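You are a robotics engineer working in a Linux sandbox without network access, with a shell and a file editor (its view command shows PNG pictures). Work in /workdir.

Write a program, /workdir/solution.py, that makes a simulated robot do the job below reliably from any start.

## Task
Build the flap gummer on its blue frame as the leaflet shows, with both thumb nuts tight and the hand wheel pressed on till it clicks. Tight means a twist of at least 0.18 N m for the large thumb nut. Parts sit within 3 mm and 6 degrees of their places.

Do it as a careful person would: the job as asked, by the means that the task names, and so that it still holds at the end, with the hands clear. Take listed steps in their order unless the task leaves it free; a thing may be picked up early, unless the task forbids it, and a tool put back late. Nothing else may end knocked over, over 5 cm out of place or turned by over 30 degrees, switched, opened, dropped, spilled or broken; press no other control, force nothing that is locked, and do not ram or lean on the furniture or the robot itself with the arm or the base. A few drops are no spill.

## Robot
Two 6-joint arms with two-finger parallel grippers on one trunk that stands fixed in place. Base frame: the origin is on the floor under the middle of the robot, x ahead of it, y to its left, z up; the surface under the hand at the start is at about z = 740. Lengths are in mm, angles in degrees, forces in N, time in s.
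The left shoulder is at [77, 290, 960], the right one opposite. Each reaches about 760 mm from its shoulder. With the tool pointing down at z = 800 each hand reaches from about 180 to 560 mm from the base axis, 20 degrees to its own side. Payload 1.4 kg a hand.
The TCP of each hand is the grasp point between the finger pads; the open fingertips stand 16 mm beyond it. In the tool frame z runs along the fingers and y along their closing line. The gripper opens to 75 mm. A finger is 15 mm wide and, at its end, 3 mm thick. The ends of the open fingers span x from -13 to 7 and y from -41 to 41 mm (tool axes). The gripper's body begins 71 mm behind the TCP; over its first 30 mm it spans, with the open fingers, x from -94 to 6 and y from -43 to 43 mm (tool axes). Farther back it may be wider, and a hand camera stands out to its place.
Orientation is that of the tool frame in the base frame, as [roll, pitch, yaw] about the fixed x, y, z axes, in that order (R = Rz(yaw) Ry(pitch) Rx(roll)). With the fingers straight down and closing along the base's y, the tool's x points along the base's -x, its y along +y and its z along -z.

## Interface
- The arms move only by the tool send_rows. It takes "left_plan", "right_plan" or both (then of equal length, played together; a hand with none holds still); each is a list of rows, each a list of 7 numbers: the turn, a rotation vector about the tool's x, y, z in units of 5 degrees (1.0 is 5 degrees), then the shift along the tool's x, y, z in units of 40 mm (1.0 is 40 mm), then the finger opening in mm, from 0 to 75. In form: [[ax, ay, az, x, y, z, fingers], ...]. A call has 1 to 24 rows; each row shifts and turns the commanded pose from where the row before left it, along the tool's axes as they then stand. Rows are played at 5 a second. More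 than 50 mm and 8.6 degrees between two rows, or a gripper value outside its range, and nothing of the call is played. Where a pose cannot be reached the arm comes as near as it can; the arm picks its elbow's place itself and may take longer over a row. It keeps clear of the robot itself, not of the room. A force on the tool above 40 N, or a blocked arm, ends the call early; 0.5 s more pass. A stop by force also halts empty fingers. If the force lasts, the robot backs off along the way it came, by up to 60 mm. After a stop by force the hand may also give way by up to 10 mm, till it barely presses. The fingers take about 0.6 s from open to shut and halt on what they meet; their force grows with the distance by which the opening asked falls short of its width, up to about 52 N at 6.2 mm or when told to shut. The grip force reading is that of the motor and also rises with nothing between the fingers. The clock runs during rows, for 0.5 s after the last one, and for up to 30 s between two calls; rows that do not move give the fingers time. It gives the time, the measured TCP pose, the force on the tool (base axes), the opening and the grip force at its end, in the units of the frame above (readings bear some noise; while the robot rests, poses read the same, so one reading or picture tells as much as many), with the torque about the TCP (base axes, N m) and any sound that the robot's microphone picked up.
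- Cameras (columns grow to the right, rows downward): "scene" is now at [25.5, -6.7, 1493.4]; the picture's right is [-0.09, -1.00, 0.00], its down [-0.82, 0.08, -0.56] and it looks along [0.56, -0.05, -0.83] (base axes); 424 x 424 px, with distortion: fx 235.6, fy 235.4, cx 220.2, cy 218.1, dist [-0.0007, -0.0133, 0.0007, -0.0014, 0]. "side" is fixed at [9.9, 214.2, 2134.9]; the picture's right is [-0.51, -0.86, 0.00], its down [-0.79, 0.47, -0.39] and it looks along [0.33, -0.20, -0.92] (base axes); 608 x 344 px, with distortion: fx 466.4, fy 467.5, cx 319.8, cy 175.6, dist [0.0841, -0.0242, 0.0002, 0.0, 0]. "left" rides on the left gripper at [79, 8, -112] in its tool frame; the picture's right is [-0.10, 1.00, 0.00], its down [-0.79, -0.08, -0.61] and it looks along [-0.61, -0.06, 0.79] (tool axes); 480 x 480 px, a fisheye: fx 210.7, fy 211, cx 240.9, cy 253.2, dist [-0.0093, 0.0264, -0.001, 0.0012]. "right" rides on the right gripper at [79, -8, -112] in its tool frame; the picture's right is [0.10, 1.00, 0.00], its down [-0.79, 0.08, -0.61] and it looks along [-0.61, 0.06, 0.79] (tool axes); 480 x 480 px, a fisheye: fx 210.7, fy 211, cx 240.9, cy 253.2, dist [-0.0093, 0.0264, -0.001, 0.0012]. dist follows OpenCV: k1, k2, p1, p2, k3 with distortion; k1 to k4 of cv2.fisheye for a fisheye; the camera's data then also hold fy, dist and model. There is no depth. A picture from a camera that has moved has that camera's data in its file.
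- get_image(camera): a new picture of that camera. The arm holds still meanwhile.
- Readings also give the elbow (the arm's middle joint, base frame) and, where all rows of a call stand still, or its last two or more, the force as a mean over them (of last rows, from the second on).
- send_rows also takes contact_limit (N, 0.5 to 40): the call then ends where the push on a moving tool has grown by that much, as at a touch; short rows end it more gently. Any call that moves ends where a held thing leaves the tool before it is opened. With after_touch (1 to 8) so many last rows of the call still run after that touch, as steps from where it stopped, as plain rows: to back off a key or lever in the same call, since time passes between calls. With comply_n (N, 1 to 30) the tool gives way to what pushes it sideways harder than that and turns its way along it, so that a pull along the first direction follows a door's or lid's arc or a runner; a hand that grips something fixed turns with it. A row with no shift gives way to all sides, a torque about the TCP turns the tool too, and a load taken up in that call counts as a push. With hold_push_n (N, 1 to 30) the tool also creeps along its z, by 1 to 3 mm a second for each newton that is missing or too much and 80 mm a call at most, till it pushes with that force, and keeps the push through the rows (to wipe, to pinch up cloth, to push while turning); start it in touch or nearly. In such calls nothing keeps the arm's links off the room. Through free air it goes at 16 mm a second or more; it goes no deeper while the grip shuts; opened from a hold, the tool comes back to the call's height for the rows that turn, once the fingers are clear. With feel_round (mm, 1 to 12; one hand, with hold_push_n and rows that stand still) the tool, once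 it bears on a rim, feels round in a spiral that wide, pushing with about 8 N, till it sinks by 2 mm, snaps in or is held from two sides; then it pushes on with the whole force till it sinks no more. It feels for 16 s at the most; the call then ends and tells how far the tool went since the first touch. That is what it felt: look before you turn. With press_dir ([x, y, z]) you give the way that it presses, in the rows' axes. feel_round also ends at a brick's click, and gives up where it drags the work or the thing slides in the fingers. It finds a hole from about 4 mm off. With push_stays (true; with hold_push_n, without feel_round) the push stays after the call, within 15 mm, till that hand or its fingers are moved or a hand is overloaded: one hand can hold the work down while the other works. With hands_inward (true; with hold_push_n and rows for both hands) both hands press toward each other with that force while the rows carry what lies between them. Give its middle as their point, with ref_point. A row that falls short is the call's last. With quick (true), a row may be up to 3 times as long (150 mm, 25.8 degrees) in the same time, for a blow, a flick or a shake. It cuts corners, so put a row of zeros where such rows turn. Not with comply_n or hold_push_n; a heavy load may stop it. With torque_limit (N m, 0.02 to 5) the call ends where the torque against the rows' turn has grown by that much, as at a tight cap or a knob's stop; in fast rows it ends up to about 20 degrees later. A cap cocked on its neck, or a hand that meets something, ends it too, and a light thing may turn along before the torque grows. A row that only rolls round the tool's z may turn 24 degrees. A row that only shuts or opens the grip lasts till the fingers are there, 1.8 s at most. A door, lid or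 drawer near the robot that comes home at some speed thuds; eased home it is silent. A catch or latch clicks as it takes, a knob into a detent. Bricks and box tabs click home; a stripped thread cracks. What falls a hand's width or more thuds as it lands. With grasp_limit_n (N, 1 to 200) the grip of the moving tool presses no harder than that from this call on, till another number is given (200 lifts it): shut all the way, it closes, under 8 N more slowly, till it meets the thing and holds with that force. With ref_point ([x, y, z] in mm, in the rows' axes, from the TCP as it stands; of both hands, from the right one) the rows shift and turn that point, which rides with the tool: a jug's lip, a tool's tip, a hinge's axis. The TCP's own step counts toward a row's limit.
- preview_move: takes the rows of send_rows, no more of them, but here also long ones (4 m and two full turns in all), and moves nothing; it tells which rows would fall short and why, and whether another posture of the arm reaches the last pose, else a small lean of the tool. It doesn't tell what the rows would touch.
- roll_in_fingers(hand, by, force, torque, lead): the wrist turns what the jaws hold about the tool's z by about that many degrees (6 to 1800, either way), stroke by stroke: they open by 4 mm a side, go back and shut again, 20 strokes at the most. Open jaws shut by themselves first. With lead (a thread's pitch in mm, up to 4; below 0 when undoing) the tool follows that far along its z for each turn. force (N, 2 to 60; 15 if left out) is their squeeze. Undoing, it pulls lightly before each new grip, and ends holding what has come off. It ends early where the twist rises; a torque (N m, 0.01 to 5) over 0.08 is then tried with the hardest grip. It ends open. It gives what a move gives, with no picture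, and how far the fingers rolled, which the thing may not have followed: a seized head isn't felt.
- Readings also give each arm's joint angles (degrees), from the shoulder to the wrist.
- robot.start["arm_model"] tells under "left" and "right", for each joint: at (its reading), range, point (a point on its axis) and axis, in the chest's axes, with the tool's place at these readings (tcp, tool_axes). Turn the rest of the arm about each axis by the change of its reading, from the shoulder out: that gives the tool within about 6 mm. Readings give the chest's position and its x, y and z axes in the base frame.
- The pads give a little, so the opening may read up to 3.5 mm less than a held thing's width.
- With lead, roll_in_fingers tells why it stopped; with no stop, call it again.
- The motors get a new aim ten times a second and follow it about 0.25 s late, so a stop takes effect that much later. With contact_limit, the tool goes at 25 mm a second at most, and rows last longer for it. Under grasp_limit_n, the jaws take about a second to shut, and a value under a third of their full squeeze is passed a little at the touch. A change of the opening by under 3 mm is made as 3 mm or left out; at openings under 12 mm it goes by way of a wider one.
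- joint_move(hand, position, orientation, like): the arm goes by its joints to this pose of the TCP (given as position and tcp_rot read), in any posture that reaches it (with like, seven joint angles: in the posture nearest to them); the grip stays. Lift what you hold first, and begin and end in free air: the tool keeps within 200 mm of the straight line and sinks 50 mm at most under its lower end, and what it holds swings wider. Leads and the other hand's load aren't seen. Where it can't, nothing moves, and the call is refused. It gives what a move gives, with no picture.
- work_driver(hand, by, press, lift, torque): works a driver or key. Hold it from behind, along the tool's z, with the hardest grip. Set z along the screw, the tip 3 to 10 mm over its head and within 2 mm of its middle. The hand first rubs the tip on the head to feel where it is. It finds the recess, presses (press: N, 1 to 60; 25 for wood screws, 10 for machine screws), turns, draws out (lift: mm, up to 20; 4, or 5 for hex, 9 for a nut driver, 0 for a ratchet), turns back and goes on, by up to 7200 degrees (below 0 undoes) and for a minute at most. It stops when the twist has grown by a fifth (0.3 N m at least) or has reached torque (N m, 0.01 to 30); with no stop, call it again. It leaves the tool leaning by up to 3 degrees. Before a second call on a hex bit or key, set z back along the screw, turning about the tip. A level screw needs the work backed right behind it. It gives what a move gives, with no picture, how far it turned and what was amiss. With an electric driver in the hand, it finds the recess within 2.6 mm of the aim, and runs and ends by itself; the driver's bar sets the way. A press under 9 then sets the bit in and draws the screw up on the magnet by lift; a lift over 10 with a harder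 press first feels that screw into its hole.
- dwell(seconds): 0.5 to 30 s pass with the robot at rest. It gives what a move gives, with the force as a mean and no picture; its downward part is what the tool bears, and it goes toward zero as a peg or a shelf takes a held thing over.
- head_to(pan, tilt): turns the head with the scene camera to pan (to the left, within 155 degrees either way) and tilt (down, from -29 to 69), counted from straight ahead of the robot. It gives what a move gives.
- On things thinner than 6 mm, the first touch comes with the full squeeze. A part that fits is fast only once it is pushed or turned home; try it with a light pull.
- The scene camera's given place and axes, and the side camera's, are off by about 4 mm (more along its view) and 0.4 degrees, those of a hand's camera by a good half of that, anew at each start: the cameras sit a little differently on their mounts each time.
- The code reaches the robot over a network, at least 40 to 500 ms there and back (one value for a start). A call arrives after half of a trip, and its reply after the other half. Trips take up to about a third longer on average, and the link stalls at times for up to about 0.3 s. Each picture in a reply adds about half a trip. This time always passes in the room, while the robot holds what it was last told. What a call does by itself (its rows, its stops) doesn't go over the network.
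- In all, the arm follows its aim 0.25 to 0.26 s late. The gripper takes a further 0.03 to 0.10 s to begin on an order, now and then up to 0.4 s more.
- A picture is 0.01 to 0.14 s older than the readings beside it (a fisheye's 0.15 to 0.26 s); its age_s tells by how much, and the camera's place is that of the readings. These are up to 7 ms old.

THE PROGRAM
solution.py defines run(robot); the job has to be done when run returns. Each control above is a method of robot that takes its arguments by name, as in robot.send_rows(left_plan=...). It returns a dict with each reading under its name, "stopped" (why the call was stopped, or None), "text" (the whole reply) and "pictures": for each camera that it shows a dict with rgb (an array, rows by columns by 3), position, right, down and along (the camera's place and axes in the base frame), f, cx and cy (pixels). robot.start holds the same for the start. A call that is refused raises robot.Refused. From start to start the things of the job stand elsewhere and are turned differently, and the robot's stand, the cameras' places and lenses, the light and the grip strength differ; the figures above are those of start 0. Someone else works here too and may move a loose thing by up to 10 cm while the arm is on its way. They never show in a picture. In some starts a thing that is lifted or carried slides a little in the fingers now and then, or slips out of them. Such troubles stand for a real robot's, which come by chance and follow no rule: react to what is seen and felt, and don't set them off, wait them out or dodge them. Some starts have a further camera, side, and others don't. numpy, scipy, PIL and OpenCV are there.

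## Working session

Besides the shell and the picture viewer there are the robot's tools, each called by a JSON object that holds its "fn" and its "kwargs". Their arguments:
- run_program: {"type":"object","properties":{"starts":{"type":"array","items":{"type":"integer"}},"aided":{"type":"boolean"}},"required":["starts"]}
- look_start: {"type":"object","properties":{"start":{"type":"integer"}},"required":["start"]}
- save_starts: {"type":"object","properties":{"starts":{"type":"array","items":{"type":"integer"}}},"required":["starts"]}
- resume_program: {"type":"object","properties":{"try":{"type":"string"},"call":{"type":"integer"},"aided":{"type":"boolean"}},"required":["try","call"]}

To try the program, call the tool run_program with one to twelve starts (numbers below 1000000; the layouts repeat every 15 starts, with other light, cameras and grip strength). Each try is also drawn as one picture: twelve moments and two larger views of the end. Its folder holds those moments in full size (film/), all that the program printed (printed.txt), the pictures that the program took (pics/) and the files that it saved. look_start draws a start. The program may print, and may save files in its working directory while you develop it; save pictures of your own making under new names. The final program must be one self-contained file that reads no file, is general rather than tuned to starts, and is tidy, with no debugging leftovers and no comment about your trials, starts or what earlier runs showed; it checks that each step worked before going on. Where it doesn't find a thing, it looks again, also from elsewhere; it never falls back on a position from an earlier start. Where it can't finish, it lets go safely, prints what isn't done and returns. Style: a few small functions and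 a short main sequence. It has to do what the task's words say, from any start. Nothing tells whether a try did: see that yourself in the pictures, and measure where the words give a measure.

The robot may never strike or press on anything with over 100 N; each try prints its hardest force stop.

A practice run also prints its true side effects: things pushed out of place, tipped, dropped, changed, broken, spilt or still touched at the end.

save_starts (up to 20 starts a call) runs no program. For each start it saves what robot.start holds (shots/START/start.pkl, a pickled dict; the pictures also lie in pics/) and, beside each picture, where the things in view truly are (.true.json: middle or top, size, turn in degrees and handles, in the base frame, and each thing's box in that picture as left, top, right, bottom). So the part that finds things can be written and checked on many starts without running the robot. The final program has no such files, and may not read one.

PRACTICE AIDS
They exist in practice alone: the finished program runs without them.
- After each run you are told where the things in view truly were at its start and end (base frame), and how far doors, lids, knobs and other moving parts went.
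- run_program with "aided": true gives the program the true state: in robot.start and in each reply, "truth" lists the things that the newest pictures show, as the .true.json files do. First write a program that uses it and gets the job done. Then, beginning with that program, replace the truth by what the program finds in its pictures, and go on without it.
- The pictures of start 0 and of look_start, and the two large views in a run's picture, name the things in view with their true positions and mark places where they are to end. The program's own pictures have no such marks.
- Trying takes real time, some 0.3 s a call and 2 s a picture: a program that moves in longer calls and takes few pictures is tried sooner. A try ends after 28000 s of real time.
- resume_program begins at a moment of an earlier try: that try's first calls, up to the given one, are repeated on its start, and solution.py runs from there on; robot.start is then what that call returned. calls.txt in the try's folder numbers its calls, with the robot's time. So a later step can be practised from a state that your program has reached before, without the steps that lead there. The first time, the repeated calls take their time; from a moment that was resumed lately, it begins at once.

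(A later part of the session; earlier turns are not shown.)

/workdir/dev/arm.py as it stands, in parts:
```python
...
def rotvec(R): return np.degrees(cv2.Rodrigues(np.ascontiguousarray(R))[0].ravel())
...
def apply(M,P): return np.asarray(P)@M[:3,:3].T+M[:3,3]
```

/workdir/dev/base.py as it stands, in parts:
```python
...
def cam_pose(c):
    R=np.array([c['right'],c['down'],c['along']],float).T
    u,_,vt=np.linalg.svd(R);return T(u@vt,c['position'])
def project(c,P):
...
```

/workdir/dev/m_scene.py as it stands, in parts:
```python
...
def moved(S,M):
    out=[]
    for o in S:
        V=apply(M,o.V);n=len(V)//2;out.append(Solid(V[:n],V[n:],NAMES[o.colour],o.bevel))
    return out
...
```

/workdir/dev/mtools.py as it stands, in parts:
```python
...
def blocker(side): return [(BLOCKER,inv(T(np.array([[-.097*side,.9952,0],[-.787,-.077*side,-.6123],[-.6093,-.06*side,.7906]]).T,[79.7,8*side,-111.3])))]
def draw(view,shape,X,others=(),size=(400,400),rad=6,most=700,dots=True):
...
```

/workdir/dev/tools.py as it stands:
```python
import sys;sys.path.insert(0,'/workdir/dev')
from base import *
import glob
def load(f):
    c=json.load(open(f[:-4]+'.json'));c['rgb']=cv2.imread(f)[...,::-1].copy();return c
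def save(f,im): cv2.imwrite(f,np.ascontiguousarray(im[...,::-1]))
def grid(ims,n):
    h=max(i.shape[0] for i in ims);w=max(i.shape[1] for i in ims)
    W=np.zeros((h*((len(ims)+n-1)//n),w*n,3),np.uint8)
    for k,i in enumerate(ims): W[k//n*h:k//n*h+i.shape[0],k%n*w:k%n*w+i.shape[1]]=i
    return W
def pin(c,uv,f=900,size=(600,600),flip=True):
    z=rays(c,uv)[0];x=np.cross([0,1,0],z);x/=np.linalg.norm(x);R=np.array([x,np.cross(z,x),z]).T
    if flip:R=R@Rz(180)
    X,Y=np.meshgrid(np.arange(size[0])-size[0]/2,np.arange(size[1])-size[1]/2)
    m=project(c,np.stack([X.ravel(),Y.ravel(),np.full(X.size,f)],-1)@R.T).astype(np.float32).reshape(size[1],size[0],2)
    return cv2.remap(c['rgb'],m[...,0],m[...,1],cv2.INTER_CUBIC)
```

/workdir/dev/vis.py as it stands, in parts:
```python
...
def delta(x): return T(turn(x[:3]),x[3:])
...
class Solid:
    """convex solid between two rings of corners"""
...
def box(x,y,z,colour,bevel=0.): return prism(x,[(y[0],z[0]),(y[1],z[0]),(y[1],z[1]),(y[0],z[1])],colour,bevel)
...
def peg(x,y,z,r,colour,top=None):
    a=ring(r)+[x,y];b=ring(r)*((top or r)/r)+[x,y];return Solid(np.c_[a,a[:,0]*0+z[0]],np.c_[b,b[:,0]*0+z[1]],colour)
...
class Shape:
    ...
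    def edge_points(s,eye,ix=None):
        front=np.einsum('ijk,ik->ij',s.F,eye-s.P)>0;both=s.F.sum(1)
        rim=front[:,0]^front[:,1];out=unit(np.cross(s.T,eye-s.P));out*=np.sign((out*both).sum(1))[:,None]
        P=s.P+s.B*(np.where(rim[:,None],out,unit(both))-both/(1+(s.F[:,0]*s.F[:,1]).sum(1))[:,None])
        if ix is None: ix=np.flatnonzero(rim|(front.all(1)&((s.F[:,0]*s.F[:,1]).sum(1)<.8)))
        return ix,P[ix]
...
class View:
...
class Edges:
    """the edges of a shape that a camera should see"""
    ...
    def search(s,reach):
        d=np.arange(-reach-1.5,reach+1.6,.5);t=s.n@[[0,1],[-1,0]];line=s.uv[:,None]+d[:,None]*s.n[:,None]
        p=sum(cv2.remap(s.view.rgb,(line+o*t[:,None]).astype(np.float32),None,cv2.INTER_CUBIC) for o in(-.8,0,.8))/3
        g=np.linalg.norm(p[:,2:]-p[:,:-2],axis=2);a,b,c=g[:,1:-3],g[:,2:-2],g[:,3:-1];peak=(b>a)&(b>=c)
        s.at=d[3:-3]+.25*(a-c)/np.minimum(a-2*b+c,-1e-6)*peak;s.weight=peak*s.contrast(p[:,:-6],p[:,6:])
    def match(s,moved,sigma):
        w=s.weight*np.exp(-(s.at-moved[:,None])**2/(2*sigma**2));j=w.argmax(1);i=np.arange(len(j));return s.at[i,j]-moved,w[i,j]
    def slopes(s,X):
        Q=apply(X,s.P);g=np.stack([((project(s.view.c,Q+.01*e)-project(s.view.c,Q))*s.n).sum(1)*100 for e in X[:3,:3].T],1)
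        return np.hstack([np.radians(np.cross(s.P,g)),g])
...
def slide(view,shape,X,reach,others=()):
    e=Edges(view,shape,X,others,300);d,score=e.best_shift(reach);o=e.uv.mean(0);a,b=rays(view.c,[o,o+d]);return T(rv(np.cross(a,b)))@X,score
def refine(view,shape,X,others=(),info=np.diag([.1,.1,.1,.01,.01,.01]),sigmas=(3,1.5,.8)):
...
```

View /workdir/v/a.png

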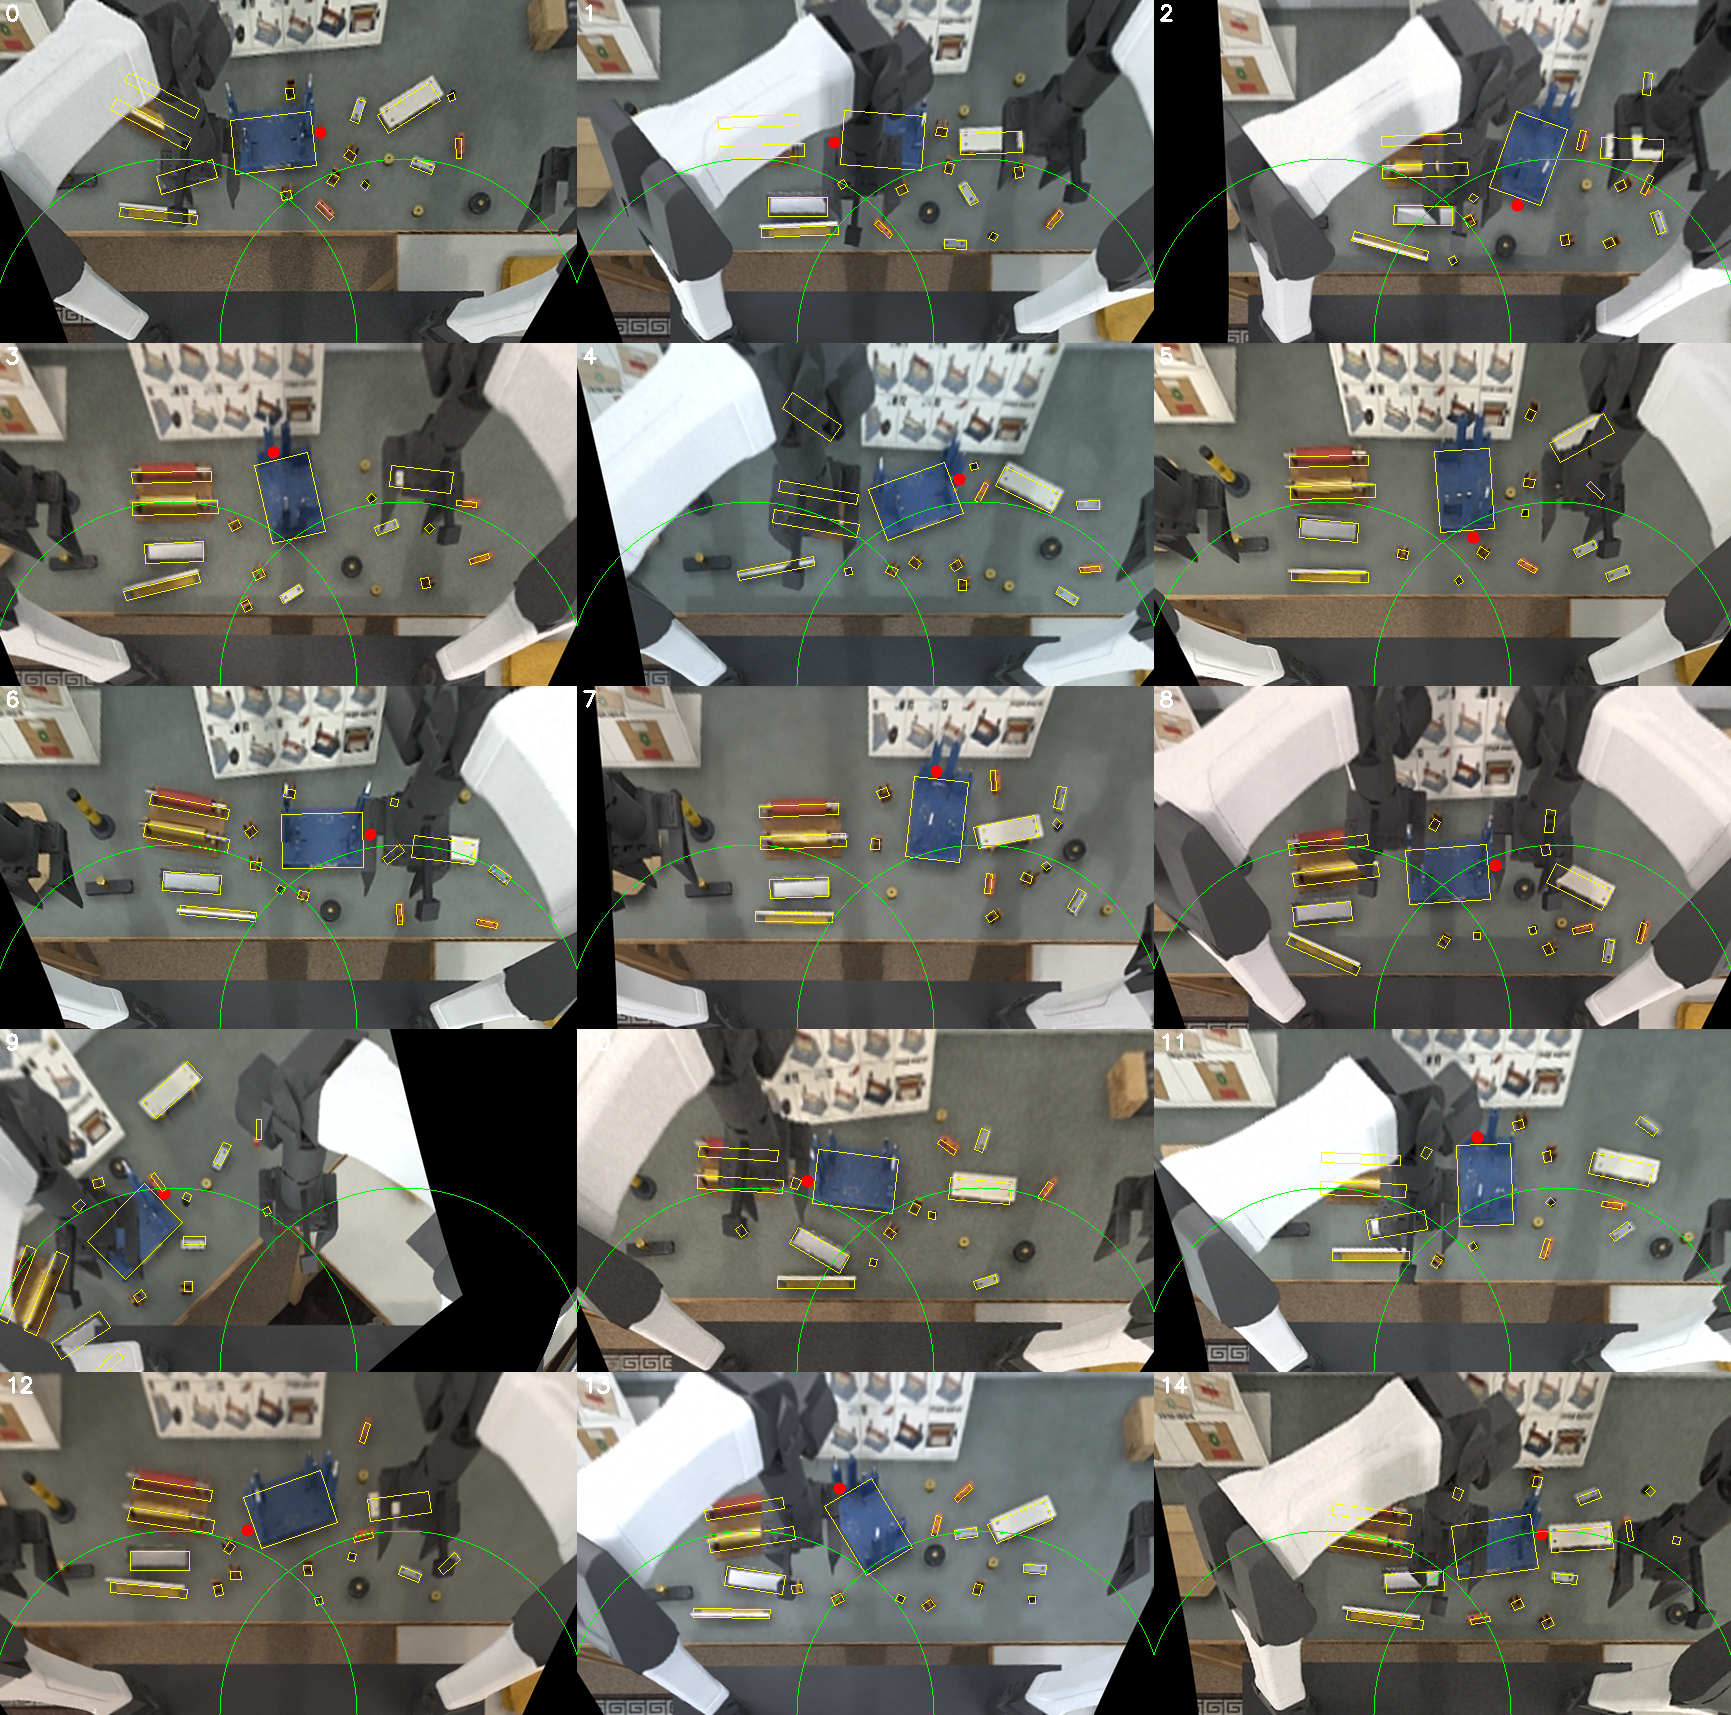

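```bash
cd /workdir; cat > /tmp/a.py <<'E'
from mtools import *
L=pickle.load(open('runs/006_start12/log.pkl','rb'))
ims=[]
for i in (19,21,23,25,29,33):
    e=L[i];c=e['pic'];G=e['other']['right'][0];uv=project(c,apply(inv(cam_pose(c))@G,[(-20,0,-70)]))
    im=pin(c,uv,f=330,size=(420,420));ims.append((255*(im/255.)**.55).astype(np.uint8))
ims+=[(255*(L[i]['pic']['rgb'][60:480,30:450][::-1,::-1]/255.)**.55).astype(np.uint8) for i in(20,34)]
save('v/b.png',grid(ims,4))
E
./py /tmp/a.py
```

```text
(no output)
```

View /workdir/v/b.png

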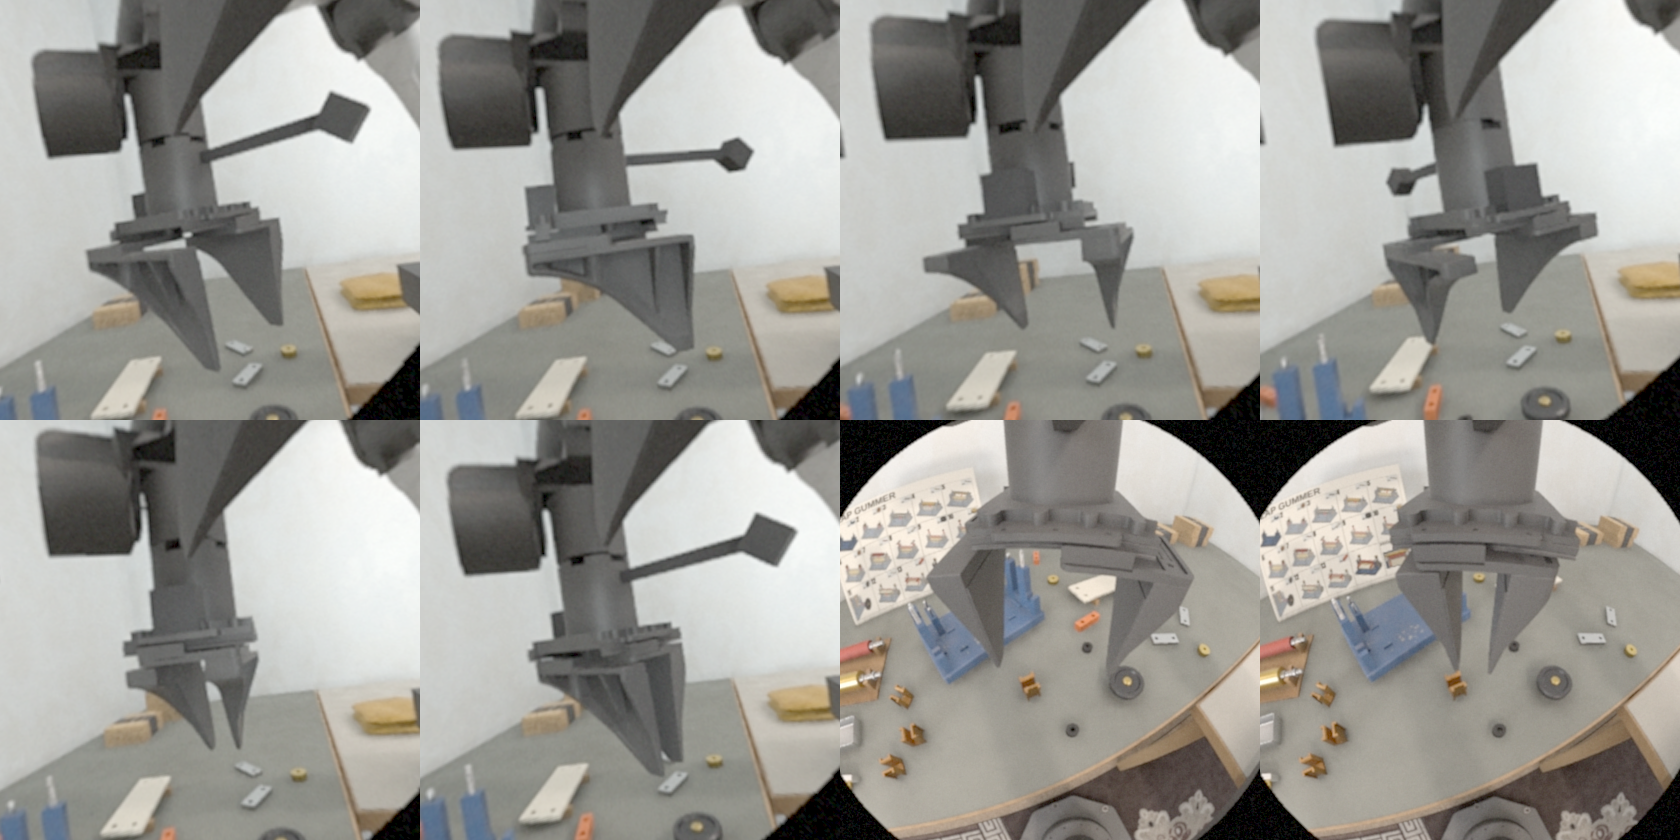

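```bash
cd /workdir; cat > dev/m_grip.py <<'E'
from mtools import *
L=pickle.load(open('/workdir/runs/006_start12/log.pkl','rb'))
Z=[16,-10,-35,-52,-62]
par=dict(zt=16,a0=-6,a1=-22,a2=-48,a3=-85,a4=-90,b0=4,b1=5,b2=5,b3=5,b4=5,t0=3,t1=9,t2=16,t3=21,t4=22,c0=3,c1=9,c2=14,c3=12,c4=12,by=43,bx0=-88,bx1=0,bz0=-71,bz1=-88,cr=28,cz=-135,mx0=-135,mx1=-80,my=30,mz0=-135,mz1=-200)
def grip(p,gap):
    S=[]
    for s in(-1,1):
        R=[[(p[f'a{i}'],s*gap/2,z),(p[f'b{i}'],s*gap/2,z),(p[f'b{i}'],s*(gap/2+p[f't{i}']),z),(p[f'a{i}'],s*(gap/2+p[f'c{i}']),z)] for i,z in enumerate([p['zt']]+Z[1:])]
        S+=[Solid(a,b,'finger') for a,b in zip(R,R[1:])]
    return S+[box((p['bx0'],p['bx1']),(-p['by'],p['by']),(p['bz1'],p['bz0']),'finger'),peg(-44,0,(p['cz'],p['bz1']),p['cr'],'finger')]
if __name__=='__main__':
    import vis
    V=[];ims=[]
    for i in(19,21,23,25,27,29,31,33,20,34):
        e=L[i];v=View(e['pic'],white=(110,110,110));G,gap=e['other']['right'];X=inv(v.pose)@G;S=Shape(grip(par,gap),3)
        o=blocker(1) if i%2 else []
        if i%2: X,_=slide(v,S,X,40,o);X,q=refine(v,S,X,o,sigmas=(5,4,3,2))
        V.append([v,X,o,gap]);ims.append(draw(v,S,X,o,size=(340,340),most=1500))
    pickle.dump(V,open('/tmp/grip0.pkl','wb'))
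    save('/workdir/v/a.png',grid(ims,5))
E
./py dev/m_grip.py
```

```text
(no output)
```

View /workdir/v/a.png

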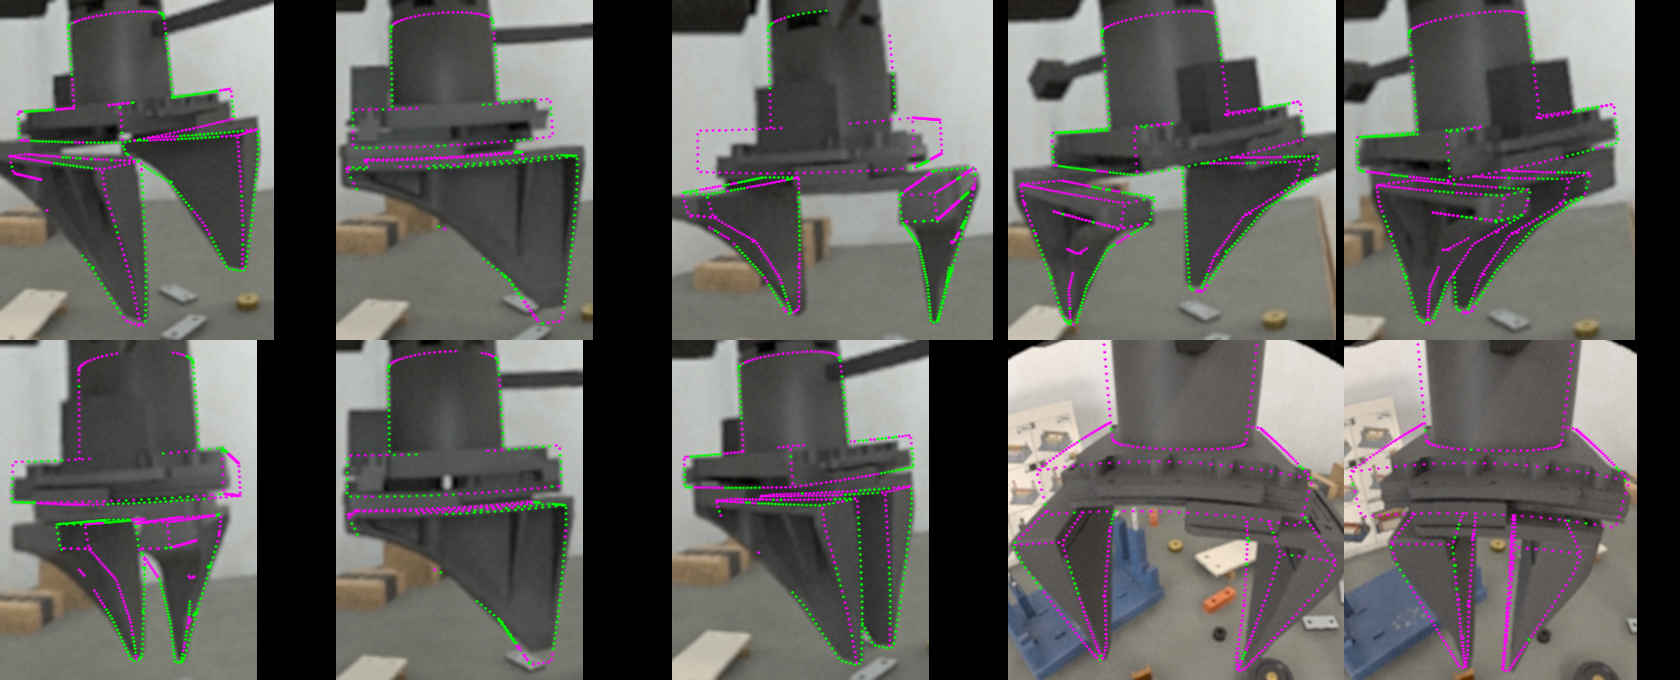

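```bash
cd /workdir; cat > dev/m_grip2.py <<'E'
from m_grip import *
from m_scene import moved
V=pickle.load(open('/tmp/grip0.pkl','rb'))
def build(p):
    S=grip(p,75)[:8];R=grip(p,20)[:8];return S+moved(R,T(p=[0,0,0]))
free=[f'{a}{i}' for a in 'abtc' for i in range(5)]
for sig in (3,2,2,1.5,1.5,1,1,1,1):
    m=len(free);N=m+6*len(V);H=np.zeros((N,N));g=np.zeros(N)
    for j,(v,X,oth,gap) in enumerate(V):
        S=Shape(grip(par,gap)[:8],2);S2=[Shape(grip({**par,k:par[k]+.01},gap)[:8],like=S) for k in free]
        e=Edges(v,S,X,oth,2500);e.search(int(2*sig+1.5));r,w=e.match(np.zeros(len(e.uv)),sig);eye=inv(X)[:3,3];w=w*((e.a==0)|(e.b==0))*(e.P[:,2]>-58)
        J=np.hstack([np.stack([((project(v.c,apply(X,s.edge_points(eye,e.ix)[1]))-e.uv)*e.n).sum(1)/.01 for s in S2],1).clip(-5,5),e.slopes(X)])
        I=np.r_[:m,m+6*j:m+6*j+6];H[np.ix_(I,I)]+=J.T@(J*w[:,None]);g[I]+=J.T@(w*r)
    H+=np.diag(np.r_[np.ones(m),np.tile([1,1,1,.1,.1,.1],8),np.tile([300,300,300,3,3,3],2)]);x=np.linalg.solve(H,g)
    for k,d in zip(free,x): par[k]+=d
    for j,v in enumerate(V): v[1]=v[1]@delta(x[m+6*j:m+6*j+6])
print({k:round(float(par[k]),1) for k in free})
for i,j in((20,8),(34,9)):
    e=L[i];D=inv(inv(V[j][0].pose)@e['other']['right'][0])@V[j][1];print(rotvec(D[:3,:3]).round(2),D[:3,3].round(2),e['other']['right'][1])
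save('/workdir/v/a.png',grid([draw(v,Shape(grip(par,gap)[:8],2),X,o,size=(420,340),most=1500) for v,X,o,gap in [V[i] for i in(1,2,4,9)]],4))
E
./py dev/m_grip2.py
```

```text
{'a0': -5.1, 'a1': -26.1, 'a2': -45.3, 'a3': -80.8, 'a4': -90.2, 'b0': 6.0, 'b1': 5.3, 'b2': 4.4, 'b3': 3.3, 'b4': 0.4, 't0': 3.1, 't1': 8.5, 't2': 19.8, 't3': 27.5, 't4': 28.5, 'c0': 2.9, 'c1': 9.7, 'c2': 20.4, 'c3': 14.9, 'c4': 11.9}
[ 0.24 -0.21 -0.19] [-0.24 -3.63 -4.01] 75.1
[ 0.32  0.01 -0.19] [-0.75 -3.34 -4.29] 20.1
```

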